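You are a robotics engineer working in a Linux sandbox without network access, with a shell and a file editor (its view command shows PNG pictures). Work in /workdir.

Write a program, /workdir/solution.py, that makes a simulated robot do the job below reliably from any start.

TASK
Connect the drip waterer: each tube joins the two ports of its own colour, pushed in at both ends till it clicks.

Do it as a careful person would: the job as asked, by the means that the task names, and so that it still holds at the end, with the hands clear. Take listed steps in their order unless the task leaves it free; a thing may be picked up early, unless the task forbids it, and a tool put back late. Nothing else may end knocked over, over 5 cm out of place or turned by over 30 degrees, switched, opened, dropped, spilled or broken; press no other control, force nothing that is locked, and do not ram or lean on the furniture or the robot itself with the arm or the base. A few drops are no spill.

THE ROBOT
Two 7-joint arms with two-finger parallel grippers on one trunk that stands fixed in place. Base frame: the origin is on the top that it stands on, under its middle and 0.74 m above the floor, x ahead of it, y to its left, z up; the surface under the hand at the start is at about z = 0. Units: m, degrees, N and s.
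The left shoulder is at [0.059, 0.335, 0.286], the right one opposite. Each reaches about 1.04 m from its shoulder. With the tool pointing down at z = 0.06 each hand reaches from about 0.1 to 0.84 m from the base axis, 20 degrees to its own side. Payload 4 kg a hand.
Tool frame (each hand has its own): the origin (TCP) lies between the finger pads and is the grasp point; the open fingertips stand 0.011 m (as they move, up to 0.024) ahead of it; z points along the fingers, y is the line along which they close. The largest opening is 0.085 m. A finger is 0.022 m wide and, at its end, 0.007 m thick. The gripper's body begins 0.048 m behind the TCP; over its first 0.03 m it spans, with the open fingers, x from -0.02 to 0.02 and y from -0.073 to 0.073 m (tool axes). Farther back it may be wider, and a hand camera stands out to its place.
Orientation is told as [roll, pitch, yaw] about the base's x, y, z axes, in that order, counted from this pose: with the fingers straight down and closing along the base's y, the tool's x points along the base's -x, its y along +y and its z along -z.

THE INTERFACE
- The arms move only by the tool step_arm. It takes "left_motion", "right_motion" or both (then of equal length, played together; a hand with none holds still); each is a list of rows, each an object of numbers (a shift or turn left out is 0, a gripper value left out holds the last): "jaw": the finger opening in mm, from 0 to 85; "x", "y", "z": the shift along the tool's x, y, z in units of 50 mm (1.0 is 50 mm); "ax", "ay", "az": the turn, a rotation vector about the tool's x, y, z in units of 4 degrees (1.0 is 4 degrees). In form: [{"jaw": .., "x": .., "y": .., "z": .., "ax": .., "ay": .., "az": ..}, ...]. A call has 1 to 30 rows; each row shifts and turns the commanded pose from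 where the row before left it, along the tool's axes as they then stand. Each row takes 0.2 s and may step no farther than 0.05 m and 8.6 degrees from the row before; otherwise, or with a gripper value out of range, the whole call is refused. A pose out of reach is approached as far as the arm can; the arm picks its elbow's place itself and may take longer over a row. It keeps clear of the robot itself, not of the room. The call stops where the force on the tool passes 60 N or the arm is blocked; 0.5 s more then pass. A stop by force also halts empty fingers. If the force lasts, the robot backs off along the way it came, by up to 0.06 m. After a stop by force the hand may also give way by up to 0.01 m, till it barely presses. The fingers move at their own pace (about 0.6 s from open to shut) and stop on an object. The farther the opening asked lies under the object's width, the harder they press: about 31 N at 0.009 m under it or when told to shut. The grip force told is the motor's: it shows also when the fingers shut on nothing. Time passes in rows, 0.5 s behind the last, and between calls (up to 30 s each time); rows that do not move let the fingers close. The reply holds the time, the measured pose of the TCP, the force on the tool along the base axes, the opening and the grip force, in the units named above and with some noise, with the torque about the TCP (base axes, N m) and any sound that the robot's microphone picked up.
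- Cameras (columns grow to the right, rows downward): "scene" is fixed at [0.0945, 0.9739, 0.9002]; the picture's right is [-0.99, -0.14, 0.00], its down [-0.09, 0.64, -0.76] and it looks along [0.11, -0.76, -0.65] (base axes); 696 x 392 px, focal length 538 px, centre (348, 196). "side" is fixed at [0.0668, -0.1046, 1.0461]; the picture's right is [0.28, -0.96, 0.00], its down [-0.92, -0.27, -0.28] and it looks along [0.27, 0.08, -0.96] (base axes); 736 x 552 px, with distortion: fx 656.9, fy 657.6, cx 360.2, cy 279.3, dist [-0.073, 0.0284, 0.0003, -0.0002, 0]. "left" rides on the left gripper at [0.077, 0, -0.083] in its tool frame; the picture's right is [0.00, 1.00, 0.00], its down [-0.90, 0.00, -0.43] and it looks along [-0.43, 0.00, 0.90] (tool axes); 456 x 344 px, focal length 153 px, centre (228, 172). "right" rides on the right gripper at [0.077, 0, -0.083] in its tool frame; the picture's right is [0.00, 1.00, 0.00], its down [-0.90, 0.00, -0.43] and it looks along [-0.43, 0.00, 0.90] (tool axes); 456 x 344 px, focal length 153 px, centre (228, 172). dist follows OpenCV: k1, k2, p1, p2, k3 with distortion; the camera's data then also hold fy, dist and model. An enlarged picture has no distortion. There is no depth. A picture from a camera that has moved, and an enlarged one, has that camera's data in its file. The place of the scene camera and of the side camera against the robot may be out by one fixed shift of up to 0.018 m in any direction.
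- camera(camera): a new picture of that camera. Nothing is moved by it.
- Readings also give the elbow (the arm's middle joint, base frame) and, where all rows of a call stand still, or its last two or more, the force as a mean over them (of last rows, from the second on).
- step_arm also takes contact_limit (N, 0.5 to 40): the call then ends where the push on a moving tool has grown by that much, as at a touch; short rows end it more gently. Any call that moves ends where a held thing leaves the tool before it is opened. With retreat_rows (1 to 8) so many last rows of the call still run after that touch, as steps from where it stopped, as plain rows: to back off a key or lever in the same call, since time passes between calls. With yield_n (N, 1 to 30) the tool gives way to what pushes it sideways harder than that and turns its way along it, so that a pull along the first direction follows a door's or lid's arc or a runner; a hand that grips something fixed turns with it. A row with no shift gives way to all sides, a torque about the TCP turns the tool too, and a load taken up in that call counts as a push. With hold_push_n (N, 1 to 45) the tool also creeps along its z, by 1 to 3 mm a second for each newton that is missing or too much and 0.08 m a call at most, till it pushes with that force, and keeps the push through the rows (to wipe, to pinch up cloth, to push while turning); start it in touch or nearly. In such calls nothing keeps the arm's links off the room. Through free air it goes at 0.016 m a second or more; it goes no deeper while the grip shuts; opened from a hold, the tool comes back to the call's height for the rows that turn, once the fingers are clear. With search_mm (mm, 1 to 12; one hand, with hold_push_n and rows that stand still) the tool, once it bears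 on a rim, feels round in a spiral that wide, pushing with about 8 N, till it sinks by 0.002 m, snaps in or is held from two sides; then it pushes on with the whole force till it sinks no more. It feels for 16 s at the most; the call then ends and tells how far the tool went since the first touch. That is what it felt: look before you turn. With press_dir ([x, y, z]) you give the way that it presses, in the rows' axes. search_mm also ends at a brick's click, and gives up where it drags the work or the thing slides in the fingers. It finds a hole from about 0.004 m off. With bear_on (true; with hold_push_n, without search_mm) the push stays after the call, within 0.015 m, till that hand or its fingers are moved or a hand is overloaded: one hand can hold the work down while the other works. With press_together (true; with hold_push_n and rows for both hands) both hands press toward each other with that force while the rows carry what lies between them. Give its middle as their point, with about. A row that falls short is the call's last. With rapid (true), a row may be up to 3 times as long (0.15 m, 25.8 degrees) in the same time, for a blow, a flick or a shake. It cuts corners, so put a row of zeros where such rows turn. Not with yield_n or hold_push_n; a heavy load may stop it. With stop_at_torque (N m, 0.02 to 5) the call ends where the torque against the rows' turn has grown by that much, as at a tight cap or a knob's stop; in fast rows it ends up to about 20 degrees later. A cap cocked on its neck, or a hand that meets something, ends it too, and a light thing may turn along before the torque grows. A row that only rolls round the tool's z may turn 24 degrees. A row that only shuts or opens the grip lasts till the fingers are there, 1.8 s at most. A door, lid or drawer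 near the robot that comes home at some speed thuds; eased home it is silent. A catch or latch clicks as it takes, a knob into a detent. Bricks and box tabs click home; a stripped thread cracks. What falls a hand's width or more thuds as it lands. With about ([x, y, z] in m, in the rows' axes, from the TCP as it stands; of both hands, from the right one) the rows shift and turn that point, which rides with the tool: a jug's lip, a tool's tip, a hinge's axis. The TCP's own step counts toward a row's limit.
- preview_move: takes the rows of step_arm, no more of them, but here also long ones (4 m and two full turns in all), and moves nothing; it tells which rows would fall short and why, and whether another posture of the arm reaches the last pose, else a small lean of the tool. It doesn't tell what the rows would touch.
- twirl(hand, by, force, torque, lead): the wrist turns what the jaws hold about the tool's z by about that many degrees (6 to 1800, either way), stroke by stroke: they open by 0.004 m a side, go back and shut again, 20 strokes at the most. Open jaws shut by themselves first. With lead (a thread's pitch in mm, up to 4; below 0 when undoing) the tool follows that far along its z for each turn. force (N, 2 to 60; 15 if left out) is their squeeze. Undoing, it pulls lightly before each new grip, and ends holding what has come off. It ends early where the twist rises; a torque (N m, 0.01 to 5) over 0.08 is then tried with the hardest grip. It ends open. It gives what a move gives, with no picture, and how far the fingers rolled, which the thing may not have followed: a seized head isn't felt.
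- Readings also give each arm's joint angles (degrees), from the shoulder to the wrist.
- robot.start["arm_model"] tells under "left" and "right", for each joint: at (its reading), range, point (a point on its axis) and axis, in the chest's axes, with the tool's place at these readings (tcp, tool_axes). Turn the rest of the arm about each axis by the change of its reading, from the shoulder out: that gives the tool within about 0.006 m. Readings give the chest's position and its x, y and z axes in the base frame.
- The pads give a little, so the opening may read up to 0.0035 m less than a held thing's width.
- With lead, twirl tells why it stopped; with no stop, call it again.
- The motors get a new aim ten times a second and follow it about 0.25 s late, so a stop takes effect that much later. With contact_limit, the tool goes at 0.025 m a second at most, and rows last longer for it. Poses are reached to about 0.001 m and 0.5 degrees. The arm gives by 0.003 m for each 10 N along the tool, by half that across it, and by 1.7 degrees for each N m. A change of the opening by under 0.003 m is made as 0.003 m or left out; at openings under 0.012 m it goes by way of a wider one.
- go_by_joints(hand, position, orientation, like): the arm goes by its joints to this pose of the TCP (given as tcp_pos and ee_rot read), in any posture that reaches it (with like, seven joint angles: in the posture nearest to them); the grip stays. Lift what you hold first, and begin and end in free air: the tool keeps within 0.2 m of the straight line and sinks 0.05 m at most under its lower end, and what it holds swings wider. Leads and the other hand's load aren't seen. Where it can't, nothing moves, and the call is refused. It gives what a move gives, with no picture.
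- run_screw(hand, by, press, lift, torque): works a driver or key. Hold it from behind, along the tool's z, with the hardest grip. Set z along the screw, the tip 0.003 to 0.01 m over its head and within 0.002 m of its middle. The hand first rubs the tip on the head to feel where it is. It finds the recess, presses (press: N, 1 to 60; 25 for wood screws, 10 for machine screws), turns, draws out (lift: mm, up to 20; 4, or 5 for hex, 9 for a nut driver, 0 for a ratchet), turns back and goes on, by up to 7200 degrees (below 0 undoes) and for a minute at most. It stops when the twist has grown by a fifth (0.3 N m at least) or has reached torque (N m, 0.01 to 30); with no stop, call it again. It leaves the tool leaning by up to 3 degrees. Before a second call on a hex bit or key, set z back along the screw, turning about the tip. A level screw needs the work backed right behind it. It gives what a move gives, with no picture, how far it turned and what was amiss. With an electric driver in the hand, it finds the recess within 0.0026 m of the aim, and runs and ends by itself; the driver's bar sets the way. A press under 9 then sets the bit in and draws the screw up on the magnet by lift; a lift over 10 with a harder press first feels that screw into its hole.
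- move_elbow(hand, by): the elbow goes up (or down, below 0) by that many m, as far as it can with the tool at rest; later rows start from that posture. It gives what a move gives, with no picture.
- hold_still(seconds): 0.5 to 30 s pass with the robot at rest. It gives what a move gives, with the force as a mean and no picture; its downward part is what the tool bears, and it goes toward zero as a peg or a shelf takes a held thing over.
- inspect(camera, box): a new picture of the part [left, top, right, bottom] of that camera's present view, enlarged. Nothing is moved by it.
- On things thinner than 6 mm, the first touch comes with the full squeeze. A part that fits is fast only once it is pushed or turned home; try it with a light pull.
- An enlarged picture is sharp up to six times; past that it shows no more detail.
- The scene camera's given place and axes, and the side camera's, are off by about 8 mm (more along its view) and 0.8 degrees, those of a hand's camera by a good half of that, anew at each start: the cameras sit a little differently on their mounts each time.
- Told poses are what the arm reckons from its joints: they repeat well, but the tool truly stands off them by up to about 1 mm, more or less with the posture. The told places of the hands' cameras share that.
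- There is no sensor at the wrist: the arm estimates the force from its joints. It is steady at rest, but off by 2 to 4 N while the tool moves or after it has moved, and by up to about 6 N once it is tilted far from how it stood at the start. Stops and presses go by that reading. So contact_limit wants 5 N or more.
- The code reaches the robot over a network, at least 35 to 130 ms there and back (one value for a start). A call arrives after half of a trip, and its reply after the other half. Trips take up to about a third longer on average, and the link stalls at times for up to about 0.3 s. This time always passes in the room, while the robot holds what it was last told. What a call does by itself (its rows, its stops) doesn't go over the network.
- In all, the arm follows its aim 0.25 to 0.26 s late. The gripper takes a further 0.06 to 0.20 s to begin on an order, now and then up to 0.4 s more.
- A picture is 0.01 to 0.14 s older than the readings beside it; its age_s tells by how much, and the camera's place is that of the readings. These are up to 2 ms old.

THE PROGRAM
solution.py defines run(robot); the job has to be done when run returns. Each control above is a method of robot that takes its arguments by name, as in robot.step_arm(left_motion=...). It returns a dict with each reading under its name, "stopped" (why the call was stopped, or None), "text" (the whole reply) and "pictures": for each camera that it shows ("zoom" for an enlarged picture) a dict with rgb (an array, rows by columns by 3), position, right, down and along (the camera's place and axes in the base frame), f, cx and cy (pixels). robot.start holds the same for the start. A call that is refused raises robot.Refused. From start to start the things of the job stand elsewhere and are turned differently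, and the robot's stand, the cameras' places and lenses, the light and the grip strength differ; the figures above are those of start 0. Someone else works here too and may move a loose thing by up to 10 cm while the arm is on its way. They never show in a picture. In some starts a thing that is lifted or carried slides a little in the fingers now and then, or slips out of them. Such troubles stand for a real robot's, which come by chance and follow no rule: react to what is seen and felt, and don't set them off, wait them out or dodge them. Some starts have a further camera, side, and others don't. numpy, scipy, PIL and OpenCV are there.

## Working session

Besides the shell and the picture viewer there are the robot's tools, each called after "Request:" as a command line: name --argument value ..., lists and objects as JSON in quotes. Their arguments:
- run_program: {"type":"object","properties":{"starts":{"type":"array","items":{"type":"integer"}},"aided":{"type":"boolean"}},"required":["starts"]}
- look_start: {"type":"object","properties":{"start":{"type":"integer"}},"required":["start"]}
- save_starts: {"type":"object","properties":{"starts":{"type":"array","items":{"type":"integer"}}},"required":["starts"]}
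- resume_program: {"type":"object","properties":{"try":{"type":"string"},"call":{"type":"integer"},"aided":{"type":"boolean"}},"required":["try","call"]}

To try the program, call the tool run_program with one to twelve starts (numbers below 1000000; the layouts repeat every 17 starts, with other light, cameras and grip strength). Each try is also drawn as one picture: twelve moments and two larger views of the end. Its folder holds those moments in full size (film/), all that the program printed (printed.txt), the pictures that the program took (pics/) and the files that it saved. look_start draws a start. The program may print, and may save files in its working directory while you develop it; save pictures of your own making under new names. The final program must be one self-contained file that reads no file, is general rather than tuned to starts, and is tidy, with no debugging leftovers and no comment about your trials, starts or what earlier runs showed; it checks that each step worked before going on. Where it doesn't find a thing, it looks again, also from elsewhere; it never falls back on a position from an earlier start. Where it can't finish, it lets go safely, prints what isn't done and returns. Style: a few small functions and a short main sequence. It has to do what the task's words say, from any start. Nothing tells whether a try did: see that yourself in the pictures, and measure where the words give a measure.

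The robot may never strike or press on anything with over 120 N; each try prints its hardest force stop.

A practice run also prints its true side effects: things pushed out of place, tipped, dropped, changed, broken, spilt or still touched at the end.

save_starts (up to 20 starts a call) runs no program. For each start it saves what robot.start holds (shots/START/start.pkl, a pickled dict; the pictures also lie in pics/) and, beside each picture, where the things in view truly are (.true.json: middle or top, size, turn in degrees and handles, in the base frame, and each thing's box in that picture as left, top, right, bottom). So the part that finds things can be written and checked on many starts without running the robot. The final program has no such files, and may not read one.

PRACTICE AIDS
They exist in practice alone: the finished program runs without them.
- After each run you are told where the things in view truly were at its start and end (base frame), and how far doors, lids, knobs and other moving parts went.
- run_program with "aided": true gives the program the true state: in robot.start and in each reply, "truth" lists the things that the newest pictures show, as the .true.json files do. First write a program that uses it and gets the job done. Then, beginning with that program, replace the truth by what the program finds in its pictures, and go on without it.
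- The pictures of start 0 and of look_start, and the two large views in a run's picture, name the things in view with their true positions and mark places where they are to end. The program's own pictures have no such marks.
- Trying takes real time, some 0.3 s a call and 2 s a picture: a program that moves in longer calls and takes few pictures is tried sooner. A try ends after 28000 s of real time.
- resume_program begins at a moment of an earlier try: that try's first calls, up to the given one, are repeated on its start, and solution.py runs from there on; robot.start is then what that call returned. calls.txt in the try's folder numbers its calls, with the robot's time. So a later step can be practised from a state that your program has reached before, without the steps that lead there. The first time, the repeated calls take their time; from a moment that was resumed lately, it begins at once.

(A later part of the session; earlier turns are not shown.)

Request:
run_program --starts '[383,369,370,371,372,373,374,375,376,377,378,379]'

```text
start 383: the program ran to its end; ended at 766 s after 508 calls; force stops 0; side effects: none; picture: runs/068_start383/film.png
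truly, at the start (base frame, m): red tube middle [0.226, -0.047, 0.003]; red coupler middle [0.248, 0.232, 0.007], turned -6.0 degrees; red coupler middle [0.205, -0.325, 0.007], turned -7.0 degrees; blue tube middle [0.277, 0.1, 0.003]; blue coupler middle [0.291, 0.349, 0.007], turned -5.0 degrees; blue coupler middle [0.263, -0.149, 0.007], turned -5.0 degrees; green tube middle [0.33, -0.212, 0.004]; green coupler middle [0.295, -0.03, 0.007], turned 9.0 degrees; green coupler middle [0.365, -0.393, 0.007], turned 9.0 degrees; yellow tube middle [0.454, -0.271, 0.004]; yellow coupler middle [0.433, -0.118, 0.007], turned 7.0 degrees; yellow coupler middle [0.476, -0.424, 0.007], turned 7.0 degrees; white tube middle [0.405, 0.166, 0.004]; white coupler middle [0.429, 0.309, 0.007], turned -10.0 degrees; white coupler middle [0.382, 0.024, 0.007], turned -11.0 degrees; silver dragon planter middle [0.552, -0.29, 0.077], turned -100.0 degrees
truly, at the end (base frame, m): red tube middle [0.359, 0.123, 0.014]; red coupler middle [0.467, 0.336, 0.036], turned -67.0 degrees; red coupler middle [0.469, -0.055, 0.035], turned 3.0 degrees; blue tube middle [0.373, 0.106, 0.015]; blue coupler middle [0.498, 0.262, 0.036], turned 114.0 degrees; blue coupler middle [0.469, -0.015, 0.036], turned 25.0 degrees; green tube middle [0.389, -0.206, 0.019]; green coupler middle [0.469, -0.095, 0.036], turned -165.0 degrees; green coupler middle [0.471, -0.316, 0.036], turned -100.0 degrees; yellow tube middle [0.398, -0.193, 0.023]; yellow coupler middle [0.469, -0.135, 0.036], turned 157.0 degrees; yellow coupler middle [0.485, -0.237, 0.036], turned -87.0 degrees; white tube middle [0.399, 0.073, 0.026]; white coupler middle [0.477, 0.136, 0.036], turned -91.0 degrees; white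 coupler middle [0.469, 0.025, 0.036], turned -128.0 degrees
Every tube has clicked home at both ends.

start 369: the program ran to its end; ended at 871 s after 572 calls; force stops 0; side effects: none; picture: runs/068_start369/film.png
truly, at the start (base frame, m): red tube middle [0.249, 0.138, 0.004]; red coupler middle [0.246, 0.416, 0.007], turned 4.0 degrees; red coupler middle [0.261, -0.138, 0.007], turned 30.0 degrees; blue tube middle [0.252, -0.029, 0.003]; blue coupler middle [0.287, 0.213, 0.007], turned 1.0 degrees; blue coupler middle [0.215, -0.27, 0.007], turned -2.0 degrees; green tube middle [0.376, -0.071, 0.004]; green coupler middle [0.338, 0.109, 0.007], turned 8.0 degrees; green coupler middle [0.417, -0.251, 0.007], turned 10.0 degrees; yellow tube middle [0.341, -0.188, 0.004]; yellow coupler middle [0.276, -0.05, 0.007], turned 31.0 degrees; yellow coupler middle [0.375, -0.338, 0.007], turned 3.0 degrees; white tube middle [0.373, 0.227, 0.004]; white coupler middle [0.349, 0.37, 0.007], turned 8.0 degrees; white coupler middle [0.396, 0.085, 0.007], turned 8.0 degrees; water canister middle [0.578, 0.129, 0.083], turned -103.0 degrees
truly, at the end (base frame, m): red tube middle [0.381, 0.15, 0.016]; red coupler middle [0.49, 0.36, 0.036], turned 85.0 degrees; red coupler middle [0.469, -0.055, 0.036], turned -78.0 degrees; blue tube middle [0.373, 0.128, 0.014]; blue coupler middle [0.494, 0.28, 0.036], turned 102.0 degrees; blue coupler middle [0.469, -0.015, 0.036], turned 21.0 degrees; green tube middle [0.405, -0.217, 0.02]; green coupler middle [0.469, -0.095, 0.036], turned 156.0 degrees; green coupler middle [0.496, -0.326, 0.036], turned -89.0 degrees; yellow tube middle [0.406, -0.203, 0.023]; yellow coupler middle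 [0.469, -0.135, 0.036], turned -167.0 degrees; yellow coupler middle [0.499, -0.246, 0.036], turned -86.0 degrees; white tube middle [0.392, 0.091, 0.025]; white coupler middle [0.455, 0.158, 0.036], turned -107.0 degrees; white coupler middle [0.469, 0.025, 0.036], turned -79.0 degrees
Setback: the coupler has got away from between the fingers
Setback: the fingers met something on their way down
Every tube has clicked home at both ends.

start 370: the program ran to its end; ended at 722 s after 504 calls; force stops 0; side effects: none; picture: runs/068_start370/film.png
truly, at the start (base frame, m): red tube middle [0.265, 0.091, 0.003]; red coupler middle [0.278, 0.37, 0.007], turned -5.0 degrees; red coupler middle [0.253, -0.188, 0.007], turned -5.0 degrees; blue tube middle [0.345, 0.008, 0.003]; blue coupler middle [0.347, 0.257, 0.007], turned -2.0 degrees; blue coupler middle [0.314, -0.239, 0.007], turned -20.0 degrees; green tube middle [0.297, -0.145, 0.004]; green coupler middle [0.317, 0.038, 0.007], turned -4.0 degrees; green coupler middle [0.279, -0.328, 0.007], turned -5.0 degrees; yellow tube middle [0.377, -0.231, 0.004]; yellow coupler middle [0.431, -0.086, 0.007], turned -22.0 degrees; yellow coupler middle [0.323, -0.376, 0.007], turned -22.0 degrees; white tube middle [0.384, 0.168, 0.004]; white coupler middle [0.398, 0.312, 0.007], turned -7.0 degrees; white coupler middle [0.369, 0.024, 0.007], turned -7.0 degrees; water canister middle [0.572, 0.139, 0.083], turned -89.0 degrees
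truly, at the end (base frame, m): red tube middle [0.404, 0.145, 0.017]; red coupler middle [0.546, 0.341, 0.036], turned -85.0 degrees; red coupler middle [0.469, -0.055, 0.035], turned -76.0 degrees; blue tube middle [0.406, 0.123, 0.014]; blue coupler middle [0.559, 0.262, 0.036], turned 105.0 degrees; blue coupler middle [0.469, -0.015, 0.036], turned -3.0 degrees; green tube middle [0.373, -0.209, 0.025]; green coupler middle [0.469, -0.095, 0.036], turned -172.0 degrees; green coupler middle [0.435, -0.328, 0.036], turned -93.0 degrees; yellow tube middle [0.377, -0.191, 0.021]; yellow coupler middle [0.469, -0.135, 0.036], turned -80.0 degrees; yellow coupler middle [0.443, -0.248, 0.036], turned -94.0 degrees; white tube middle [0.385, 0.07, 0.026]; white coupler middle [0.447, 0.136, 0.036], turned -92.0 degrees; white coupler middle [0.469, 0.025, 0.036], turned -88.0 degrees
Every tube has clicked home at both ends.

start 371: the program ran to its end; ended at 816 s after 533 calls; force stops 0; side effects: none; picture: runs/068_start371/film.png
truly, at the start (base frame, m): red tube middle [0.233, -0.074, 0.003]; red coupler middle [0.228, 0.206, 0.007], turned -1.0 degrees; red coupler middle [0.239, -0.353, 0.007], turned -1.0 degrees; blue tube middle [0.358, 0.051, 0.005]; blue coupler middle [0.307, 0.295, 0.007], turned 4.0 degrees; blue coupler middle [0.435, -0.185, 0.008], turned 116.0 degrees; green tube middle [0.287, -0.077, 0.004]; green coupler middle [0.318, 0.104, 0.007], turned -11.0 degrees; green coupler middle [0.256, -0.259, 0.007], turned -11.0 degrees; yellow tube middle [0.371, -0.204, 0.004]; yellow coupler middle [0.423, -0.059, 0.007], turned -31.0 degrees; yellow coupler middle [0.32, -0.35, 0.007], turned -23.0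 degrees; white tube middle [0.434, 0.264, 0.004]; white coupler middle [0.413, 0.407, 0.007], turned 7.0 degrees; white coupler middle [0.454, 0.121, 0.007], turned 7.0 degrees; silver dragon planter middle [0.54, -0.278, 0.077], turned -89.0 degrees
truly, at the end (base frame, m): red tube middle [0.367, 0.141, 0.016]; red coupler middle [0.474, 0.349, 0.036], turned -84.0 degrees; red coupler middle [0.469, -0.055, 0.035], turned 5.0 degrees; blue tube middle [0.368, 0.117, 0.014]; blue coupler middle [0.488, 0.27, 0.036], turned 112.0 degrees; blue coupler middle [0.469, -0.015, 0.036], turned -88.0 degrees; green tube middle [0.387, -0.212, 0.023]; green coupler middle [0.469, -0.095, 0.036], turned 180.0 degrees; green coupler middle [0.465, -0.32, 0.036], turned -84.0 degrees; yellow tube middle [0.388, -0.195, 0.019]; yellow coupler middle [0.469, -0.135, 0.036], turned -102.0 degrees; yellow coupler middle [0.464, -0.24, 0.036], turned -86.0 degrees; white tube middle [0.398, 0.085, 0.023]; white coupler middle [0.47, 0.156, 0.035], turned -94.0 degrees; white coupler middle [0.469, 0.025, 0.035], turned -2.0 degrees
Every tube has clicked home at both ends.

start 372: the program ran to its end; ended at 719 s after 496 calls; force stops 0; side effects: none; picture: runs/068_start372/film.png
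truly, at the start (base frame, m): red tube middle [0.262, 0.133, 0.005]; red coupler middle [0.296, 0.41, 0.007], turned -9.0 degrees; red coupler middle [0.226, -0.144, 0.007], turned -11.0 degrees; blue tube middle [0.249, -0.068, 0.003]; blue coupler middle [0.209, 0.178, 0.007], turned 5.0 degrees; blue coupler middle [0.278, -0.315, 0.007], turned 8.0 degrees; green tube middle [0.377, -0.2, 0.004]; green coupler middle [0.439, -0.029, 0.007], turned -13.0 degrees; green coupler middle [0.318, -0.372, 0.007], turned -9.0 degrees; yellow tube middle [0.375, -0.187, 0.006]; yellow coupler middle [0.379, -0.032, 0.007], turned -8.0 degrees; yellow coupler middle [0.378, -0.341, 0.007], turned 146.0 degrees; white tube middle [0.354, 0.209, 0.004]; white coupler middle [0.357, 0.354, 0.007], turned -3.0 degrees; white coupler middle [0.35, 0.065, 0.007], turned -3.0 degrees; silver dragon planter middle [0.512, -0.278, 0.077], turned -105.0 degrees
truly, at the end (base frame, m): red tube middle [0.395, 0.136, 0.015]; red coupler middle [0.524, 0.344, 0.036], turned -92.0 degrees; red coupler middle [0.469, -0.055, 0.036], turned -10.0 degrees; blue tube middle [0.399, 0.123, 0.016]; blue coupler middle [0.548, 0.268, 0.036], turned 109.0 degrees; blue coupler middle [0.469, -0.015, 0.036], turned 86.0 degrees; green tube middle [0.365, -0.189, 0.018]; green coupler middle [0.469, -0.095, 0.036], turned -96.0 degrees; green coupler middle [0.429, -0.297, 0.036], turned -107.0 degrees; yellow tube middle [0.378, -0.173, 0.023]; yellow coupler middle [0.469, -0.135, 0.036], turned 100.0 degrees; yellow coupler middle [0.449, -0.22, 0.036], turned -105.0 degrees; white tube middle [0.397, 0.08, 0.025]; white coupler middle [0.47, 0.148, 0.036], turned -96.0 degrees;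 white coupler middle [0.469, 0.025, 0.035], turned 2.0 degrees
Every tube has clicked home at both ends.

start 373: the program ran to its end; ended at 953 s after 611 calls; force stops 0; side effects: none; picture: runs/068_start373/film.png
truly, at the start (base frame, m): red tube middle [0.241, 0.073, 0.003]; red coupler middle [0.268, 0.351, 0.007], turned -8.0 degrees; red coupler middle [0.194, -0.202, 0.007], turned -8.0 degrees; blue tube middle [0.239, -0.018, 0.006]; blue coupler middle [0.213, 0.23, 0.007], turned 110.0 degrees; blue coupler middle [0.272, -0.264, 0.007], turned 4.0 degrees; green tube middle [0.369, -0.248, 0.004]; green coupler middle [0.333, -0.067, 0.007], turned 10.0 degrees; green coupler middle [0.405, -0.429, 0.007], turned 10.0 degrees; yellow tube middle [0.439, -0.145, 0.004]; yellow coupler middle [0.451, 0.009, 0.007], turned -6.0 degrees; yellow coupler middle [0.426, -0.299, 0.007], turned -6.0 degrees; white tube middle [0.241, 0.11, 0.006]; white coupler middle [0.309, 0.236, 0.007], turned 131.0 degrees; white coupler middle [0.177, -0.018, 0.007], turned -23.0 degrees; water canister middle [0.555, 0.14, 0.083], turned -94.0 degrees
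truly, at the end (base frame, m): red tube middle [0.417, 0.152, 0.014]; red coupler middle [0.558, 0.356, 0.036], turned -76.0 degrees; red coupler middle [0.469, -0.055, 0.035], turned -11.0 degrees; blue tube middle [0.419, 0.13, 0.028]; blue coupler middle [0.577, 0.278, 0.036], turned 105.0 degrees; blue coupler middle [0.469, -0.015, 0.036], turned -5.0 degrees; green tube middle [0.473, -0.218, 0.026]; green coupler middle [0.469, -0.096, 0.036], turned -153.0 degrees; green coupler middle [0.612, -0.281, 0.036], turned -60.0 degrees; yellow tube middle [0.46, -0.203, 0.025]; yellow coupler middle [0.469, -0.135, 0.036], turned -98.0 degrees; yellow coupler middle [0.572, -0.212, 0.036], turned -53.0 degrees; white tube middle [0.379, 0.079, 0.024]; white coupler middle [0.43, 0.15, 0.036], turned -97.0 degrees; white coupler middle [0.469, 0.025, 0.036], turned 83.0 degrees
Setback: the left planter did not come along
Setback: the coupler has got away from between the fingers
Every tube has clicked home at both ends.

start 374: the program ran to its end; ended at 719 s after 493 calls; force stops 0; side effects: none; picture: runs/068_start374/film.png
truly, at the start (base frame, m): red tube middle [0.183, 0.018, 0.003]; red coupler middle [0.209, 0.297, 0.007], turned -7.0 degrees; red coupler middle [0.157, -0.26, 0.007], turned -7.0 degrees; blue tube middle [0.265, -0.01, 0.003]; blue coupler middle [0.286, 0.239, 0.007], turned -7.0 degrees; blue coupler middle [0.244, -0.258, 0.007], turned -7.0 degrees; green tube middle [0.349, -0.223, 0.004]; green coupler middle [0.324, -0.04, 0.007], turned 6.0 degrees; green coupler middle [0.375, -0.406, 0.007], turned 6.0 degrees; yellow tube middle [0.407, -0.216, 0.004]; yellow coupler middle [0.365, -0.067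, 0.007], turned 15.0 degrees; yellow coupler middle [0.449, -0.365, 0.007], turned 15.0 degrees; white tube middle [0.346, 0.234, 0.004]; white coupler middle [0.293, 0.368, 0.007], turned 20.0 degrees; white coupler middle [0.398, 0.099, 0.007], turned 20.0 degrees; water canister middle [0.621, 0.134, 0.083], turned -98.0 degrees
truly, at the end (base frame, m): red tube middle [0.355, 0.135, 0.017]; red coupler middle [0.454, 0.343, 0.036], turned -77.0 degrees; red coupler middle [0.469, -0.055, 0.035], turned 8.0 degrees; blue tube middle [0.358, 0.113, 0.015]; blue coupler middle [0.471, 0.265, 0.036], turned -78.0 degrees; blue coupler middle [0.469, -0.015, 0.036], turned -6.0 degrees; green tube middle [0.406, -0.223, 0.025]; green coupler middle [0.469, -0.095, 0.036], turned 174.0 degrees; green coupler middle [0.492, -0.331, 0.035], turned -73.0 degrees; yellow tube middle [0.397, -0.208, 0.02]; yellow coupler middle [0.469, -0.135, 0.036], turned -164.0 degrees; yellow coupler middle [0.475, -0.253, 0.036], turned -73.0 degrees; white tube middle [0.411, 0.091, 0.024]; white coupler middle [0.496, 0.151, 0.036], turned -103.0 degrees; white coupler middle [0.469, 0.025, 0.035], turned 3.0 degrees
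Every tube has clicked home at both ends.

start 375: the program ran to its end; ended at 735 s after 522 calls; force stops 0; side effects: none; picture: runs/068_start375/film.png
truly, at the start (base frame, m): red tube middle [0.222, -0.002, 0.003]; red coupler middle [0.22, 0.277, 0.007], turned -2.0 degrees; red coupler middle [0.224, -0.282, 0.007], turned -2.0 degrees; blue tube middle [0.314, 0.079, 0.005]; blue coupler middle [0.286, 0.325, 0.007], turned -9.0 degrees; blue coupler middle [0.412, -0.14, 0.008], turned 134.0 degrees; green tube middle [0.305, -0.12, 0.004]; green coupler middle [0.336, 0.062, 0.007], turned -7.0 degrees; green coupler middle [0.275, -0.302, 0.007], turned -9.0 degrees; yellow tube middle [0.359, -0.189, 0.004]; yellow coupler middle [0.369, -0.035, 0.007], turned -17.0 degrees; yellow coupler middle [0.348, -0.343, 0.007], turned -7.0 degrees; white tube middle [0.368, 0.257, 0.004]; white coupler middle [0.357, 0.401, 0.007], turned 3.0 degrees; white coupler middle [0.378, 0.113, 0.007], turned 3.0 degrees; silver dragon planter middle [0.499, -0.298, 0.077], turned -107.0 degrees
truly, at the end (base frame, m): red tube middle [0.36, 0.139, 0.017]; red coupler middle [0.461, 0.349, 0.036], turned -76.0 degrees; red coupler middle [0.469, -0.055, 0.035], turned -8.0 degrees; blue tube middle [0.362, 0.116, 0.014]; blue coupler middle [0.477, 0.271, 0.036], turned 109.0 degrees; blue coupler middle [0.469, -0.015, 0.036], turned -8.0 degrees; green tube middle [0.362, -0.194, 0.017]; green coupler middle [0.469, -0.095, 0.035], turned -177.0 degrees; green coupler middle [0.415, -0.314, 0.036], turned -105.0 degrees; yellow tube middle [0.374, -0.178, 0.022]; yellow coupler middle [0.469, -0.135, 0.036], turned 171.0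 degrees; yellow coupler middle [0.439, -0.237, 0.036], turned -99.0 degrees; white tube middle [0.395, 0.076, 0.024]; white coupler middle [0.467, 0.144, 0.036], turned -98.0 degrees; white coupler middle [0.469, 0.025, 0.035], turned 81.0 degrees
Every tube has clicked home at both ends.

start 376: the program ran to its end; ended at 903 s after 585 calls; force stops 0; side effects: none; picture: runs/068_start376/film.png
truly, at the start (base frame, m): red tube middle [0.286, 0.123, 0.003]; red coupler middle [0.341, 0.398, 0.007], turned -13.0 degrees; red coupler middle [0.231, -0.15, 0.007], turned -13.0 degrees; blue tube middle [0.414, -0.041, 0.003]; blue coupler middle [0.419, 0.209, 0.007], turned -3.0 degrees; blue coupler middle [0.409, -0.29, 0.007], turned -3.0 degrees; green tube middle [0.443, -0.047, 0.004]; green coupler middle [0.43, 0.137, 0.007], turned 3.0 degrees; green coupler middle [0.457, -0.231, 0.007], turned 3.0 degrees; yellow tube middle [0.378, -0.216, 0.004]; yellow coupler middle [0.375, -0.062, 0.007], turned 0.0 degrees; yellow coupler middle [0.381, -0.371, 0.007], turned 0.0 degrees; white tube middle [0.383, 0.171, 0.004]; white coupler middle [0.379, 0.315, 0.007], turned 0.0 degrees; white coupler middle [0.387, 0.026, 0.007], turned 0.0 degrees; water canister middle [0.607, 0.143, 0.083], turned -97.0 degrees
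truly, at the end (base frame, m): red tube middle [0.364, 0.146, 0.017]; red coupler middle [0.461, 0.355, 0.036], turned 105.0 degrees; red coupler middle [0.469, -0.055, 0.035], turned -8.0 degrees; blue tube middle [0.358, 0.121, 0.013]; blue coupler middle [0.466, 0.275, 0.036], turned -91.0 degrees; blue coupler middle [0.469, -0.015, 0.036], turned -1.0 degrees; green tube middle [0.431, -0.207, 0.02]; green coupler middle [0.469, -0.095, 0.036], turned -92.0 degrees; green coupler middle [0.546, -0.305, 0.036], turned -87.0 degrees; yellow tube middle [0.436, -0.205, 0.023]; yellow coupler middle [0.469, -0.135, 0.036], turned -21.0 degrees; yellow coupler middle [0.547, -0.225, 0.036], turned -83.0 degrees; white tube middle [0.404, 0.092, 0.028]; white coupler middle [0.482, 0.158, 0.036], turned -95.0 degrees; white coupler middle [0.469, 0.025, 0.036], turned -39.0 degrees
Every tube has clicked home at both ends.

start 377: the program ran to its end; ended at 761 s after 524 calls; force stops 0; side effects: none; picture: runs/068_start377/film.png
truly, at the start (base frame, m): red tube middle [0.218, 0.072, 0.003]; red coupler middle [0.229, 0.352, 0.007], turned -4.0 degrees; red coupler middle [0.207, -0.207, 0.007], turned -4.0 degrees; blue tube middle [0.287, 0.074, 0.003]; blue coupler middle [0.287, 0.324, 0.007], turned -2.0 degrees; blue coupler middle [0.287, -0.175, 0.007], turned -2.0 degrees; green tube middle [0.326, -0.155, 0.004]; green coupler middle [0.319, 0.029, 0.007], turned 8.0 degrees; green coupler middle [0.337, -0.339, 0.007], turned 3.0 degrees; yellow tube middle [0.342, -0.202, 0.006]; yellow coupler middle [0.297, -0.055, 0.008], turned 98.0 degrees; yellow coupler middle [0.381, -0.351, 0.007], turned 11.0 degrees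; white tube middle [0.342, 0.243, 0.004]; white coupler middle [0.32, 0.386, 0.007], turned 8.0 degrees; white coupler middle [0.364, 0.1, 0.007], turned 7.0 degrees; water canister middle [0.614, 0.133, 0.083], turned -90.0 degrees
truly, at the end (base frame, m): red tube middle [0.394, 0.133, 0.014]; red coupler middle [0.534, 0.332, 0.036], turned -86.0 degrees; red coupler middle [0.469, -0.055, 0.036], turned -22.0 degrees; blue tube middle [0.405, 0.127, 0.015]; blue coupler middle [0.56, 0.256, 0.036], turned 107.0 degrees; blue coupler middle [0.469, -0.015, 0.036], turned 10.0 degrees; green tube middle [0.387, -0.207, 0.018]; green coupler middle [0.469, -0.095, 0.036], turned -152.0 degrees; green coupler middle [0.465, -0.32, 0.036], turned -94.0 degrees; yellow tube middle [0.395, -0.193, 0.023]; yellow coupler middle [0.469, -0.135, 0.036], turned 166.0 degrees; yellow coupler middle [0.48, -0.241, 0.036], turned -96.0 degrees; white tube middle [0.405, 0.077, 0.025]; white coupler middle [0.489, 0.133, 0.036], turned -164.0 degrees; white coupler middle [0.469, 0.025, 0.036], turned -26.0 degrees
Every tube has clicked home at both ends.

start 378: the program ran to its end; ended at 894 s after 593 calls; force stops 0; side effects: none; picture: runs/068_start378/film.png
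truly, at the start (base frame, m): red tube middle [0.235, -0.008, 0.003]; red coupler middle [0.217, 0.271, 0.007], turned 2.0 degrees; red coupler middle [0.252, -0.287, 0.007], turned 1.0 degrees; blue tube middle [0.395, 0.083, 0.006]; blue coupler middle [0.329, 0.317, 0.008], turned 117.0 degrees; blue coupler middle [0.447, -0.157, 0.008], turned 112.0 degrees; green tube middle [0.347, -0.22, 0.004]; green coupler middle [0.305, -0.041, 0.007], turned 12.0 degrees; green coupler middle [0.39, -0.4, 0.007], turned 12.0 degrees; yellow tube middle [0.412, -0.128, 0.004]; yellow coupler middle [0.417, 0.026, 0.007], turned 1.0 degrees; yellow coupler middle [0.408, -0.282, 0.007], turned -1.0 degrees; white tube middle [0.366, 0.241, 0.004]; white coupler middle [0.385, 0.383, 0.007], turned 0.0 degrees; white coupler middle [0.335, 0.101, 0.007], turned -9.0 degrees; water canister middle [0.554, 0.139, 0.083], turned -95.0 degrees
truly, at the end (base frame, m): red tube middle [0.337, 0.132, 0.015]; red coupler middle [0.409, 0.351, 0.036], turned -77.0 degrees; red coupler middle [0.469, -0.055, 0.035], turned -9.0 degrees; blue tube middle [0.359, 0.09, 0.02]; blue coupler middle [0.431, 0.274, 0.036], turned -81.0 degrees; blue coupler middle [0.469, -0.015, 0.036], turned -2.0 degrees; green tube middle [0.391, -0.216, 0.026]; green coupler middle [0.469, -0.095, 0.035], turned -154.0 degrees; green coupler middle [0.468, -0.333, 0.036], turned -87.0 degrees; yellow tube middle [0.396, -0.185, 0.018]; yellow coupler middle [0.469, -0.135, 0.036], turned -88.0 degrees; yellow coupler middle [0.468, -0.253, 0.036], turned 86.0 degrees; white tube middle [0.378, 0.08, 0.026]; white coupler middle [0.429, 0.15, 0.036], turned -96.0 degrees; white coupler middle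 [0.469, 0.025, 0.036], turned 80.0 degrees
Setback: the fingers met something on their way down
Setback: the coupler has got away from between the fingers
Setback: the coupler has got away from between the fingers
Every tube has clicked home at both ends.

start 379: the program ran to its end; ended at 770 s after 516 calls; force stops 0; side effects: none; picture: runs/068_start379/film.png
truly, at the start (base frame, m): red tube middle [0.205, -0.037, 0.003]; red coupler middle [0.195, 0.243, 0.007], turned 0.0 degrees; red coupler middle [0.215, -0.316, 0.007], turned 0.0 degrees; blue tube middle [0.296, -0.095, 0.003]; blue coupler middle [0.317, 0.154, 0.007], turned -7.0 degrees; blue coupler middle [0.275, -0.344, 0.007], turned -7.0 degrees; green tube middle [0.418, -0.192, 0.004]; green coupler middle [0.428, -0.007, 0.007], turned -4.0 degrees; green coupler middle [0.41, -0.376, 0.007], turned -4.0 degrees; yellow tube middle [0.344, -0.208, 0.004]; yellow coupler middle [0.359, -0.055, 0.007], turned -7.0 degrees; yellow coupler middle [0.328, -0.362, 0.007], turned -7.0 degrees; white tube middle [0.404, 0.254, 0.004]; white coupler middle [0.372, 0.395, 0.007], turned 11.0 degrees; white coupler middle [0.434, 0.113, 0.007], turned 11.0 degrees; water canister middle [0.61, 0.143, 0.083], turned -91.0 degrees
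truly, at the end (base frame, m): red tube middle [0.344, 0.143, 0.016]; red coupler middle [0.419, 0.351, 0.036], turned -169.0 degrees; red coupler middle [0.469, -0.055, 0.035], turned -3.0 degrees; blue tube middle [0.337, 0.113, 0.013]; blue coupler middle [0.414, 0.272, 0.036], turned -97.0 degrees; blue coupler middle [0.469, -0.015, 0.036], turned 98.0 degrees; green tube middle [0.377, -0.197, 0.017]; green coupler middle [0.469, -0.095, 0.036], turned -102.0 degrees; green coupler middle [0.453, -0.306, 0.036], turned -103.0 degrees; yellow tube middle [0.391, -0.184, 0.022]; yellow coupler middle [0.469, -0.135, 0.036], turned -179.0 degrees; yellow coupler middle [0.473, -0.228, 0.036], turned -92.0 degrees; white tube middle [0.404, 0.083, 0.025]; white coupler middle [0.485, 0.146, 0.036], turned -91.0 degrees; white coupler middle [0.469, 0.025, 0.036], turned -5.0 degrees
Every tube has clicked home at both ends.
```

```bash
cd /workdir; python t_ends.py 068; cat t_ends.py
```

```text
from tools_run import *
L=[]
for run in sorted(glob.glob(f'runs/{sys.argv[1]}_*')):
    v=pano(run,len(tiles(run))-1); res=0.0017
    g=lattice(np.arange(0.66,0.28,-res),np.arange(0.42,-0.40,-res),[0.03]); n=len(np.arange(0.66,0.28,-res))
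    im=v.sample(v.rgb,g).reshape(n,-1,3).clip(0,255); im=(255*(im/255)**0.75).astype(np.uint8).copy()
    cv2.putText(im,run.split('start')[1],(3,n-6),0,0.5,(255,255,0),1); L.append(im)
while len(L)%3: L.append(L[0]*0)
cv2.imwrite('tmp/a.png',np.vstack([np.hstack(L[i:i+3]) for i in range(0,len(L),3)])[...,::-1])
```

View /workdir/tmp/a.png

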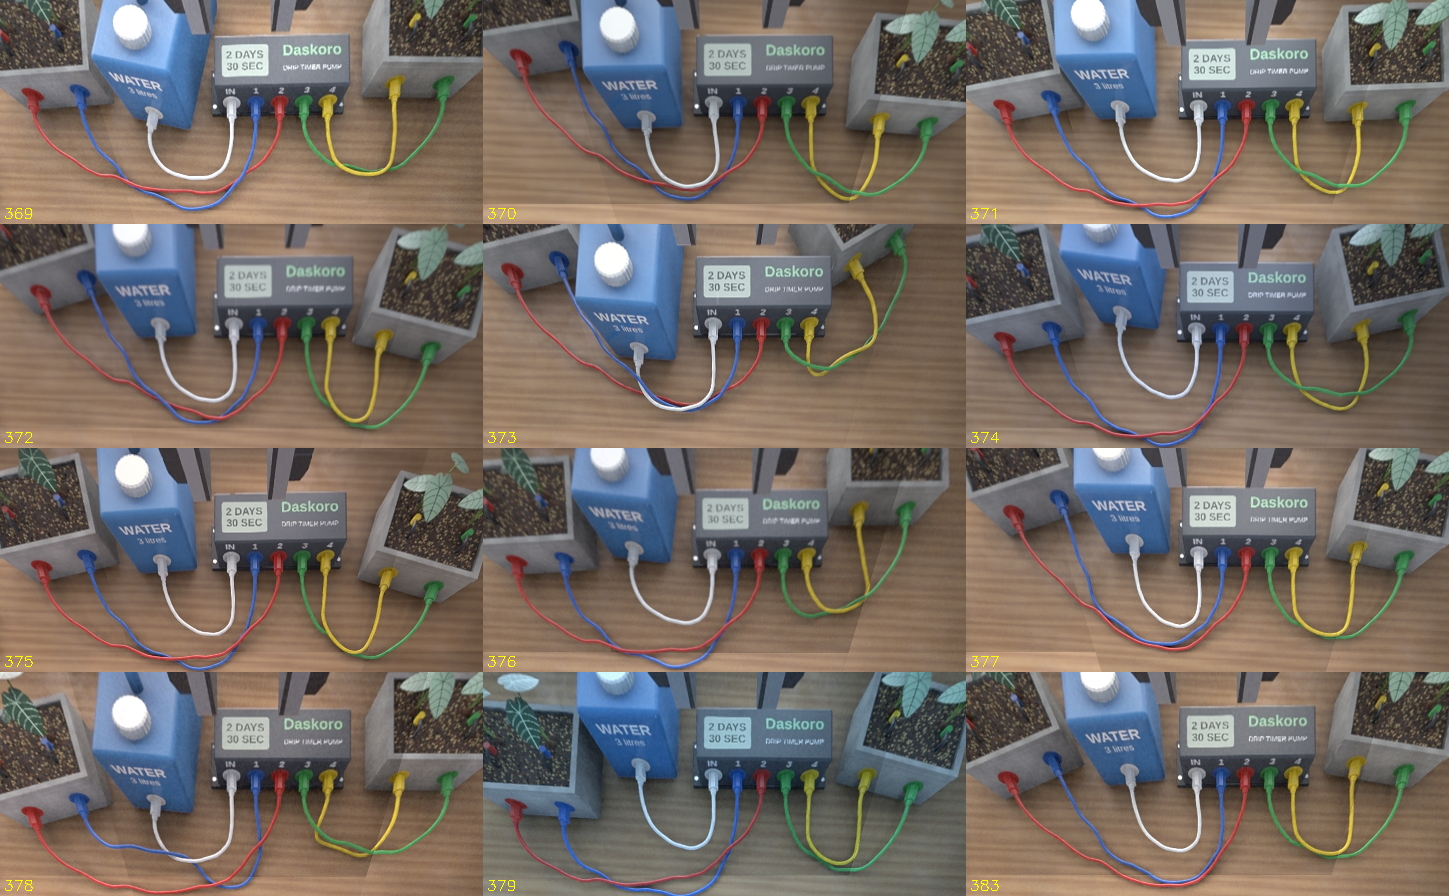

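```bash
cd /workdir; grep -h -B3 "did not come along" runs/0[456]*/printed.txt | cut -c1-170 | head -30; cmp solution.py tmp/final_068.py && echo same
```

```text
   nudge from [ 0.5808  0.2966 23.7657] to [ 0.5921  0.3446 15.7657] [24.  7.  0.]
   grip 0.0088 [ 0.1 -0.2  0.2] [-0.3 -2.5  3. ]
     > stopped in row 18 (left hand): the held thing left the tool; the commanded pose  None [0.588  0.4204 0.0929] [-0.3 -0.1  0.1] 90.8
Setback: the left planter did not come along
--
Setback: the left planter did not come along
--
Setback: the left planter did not come along
same
```

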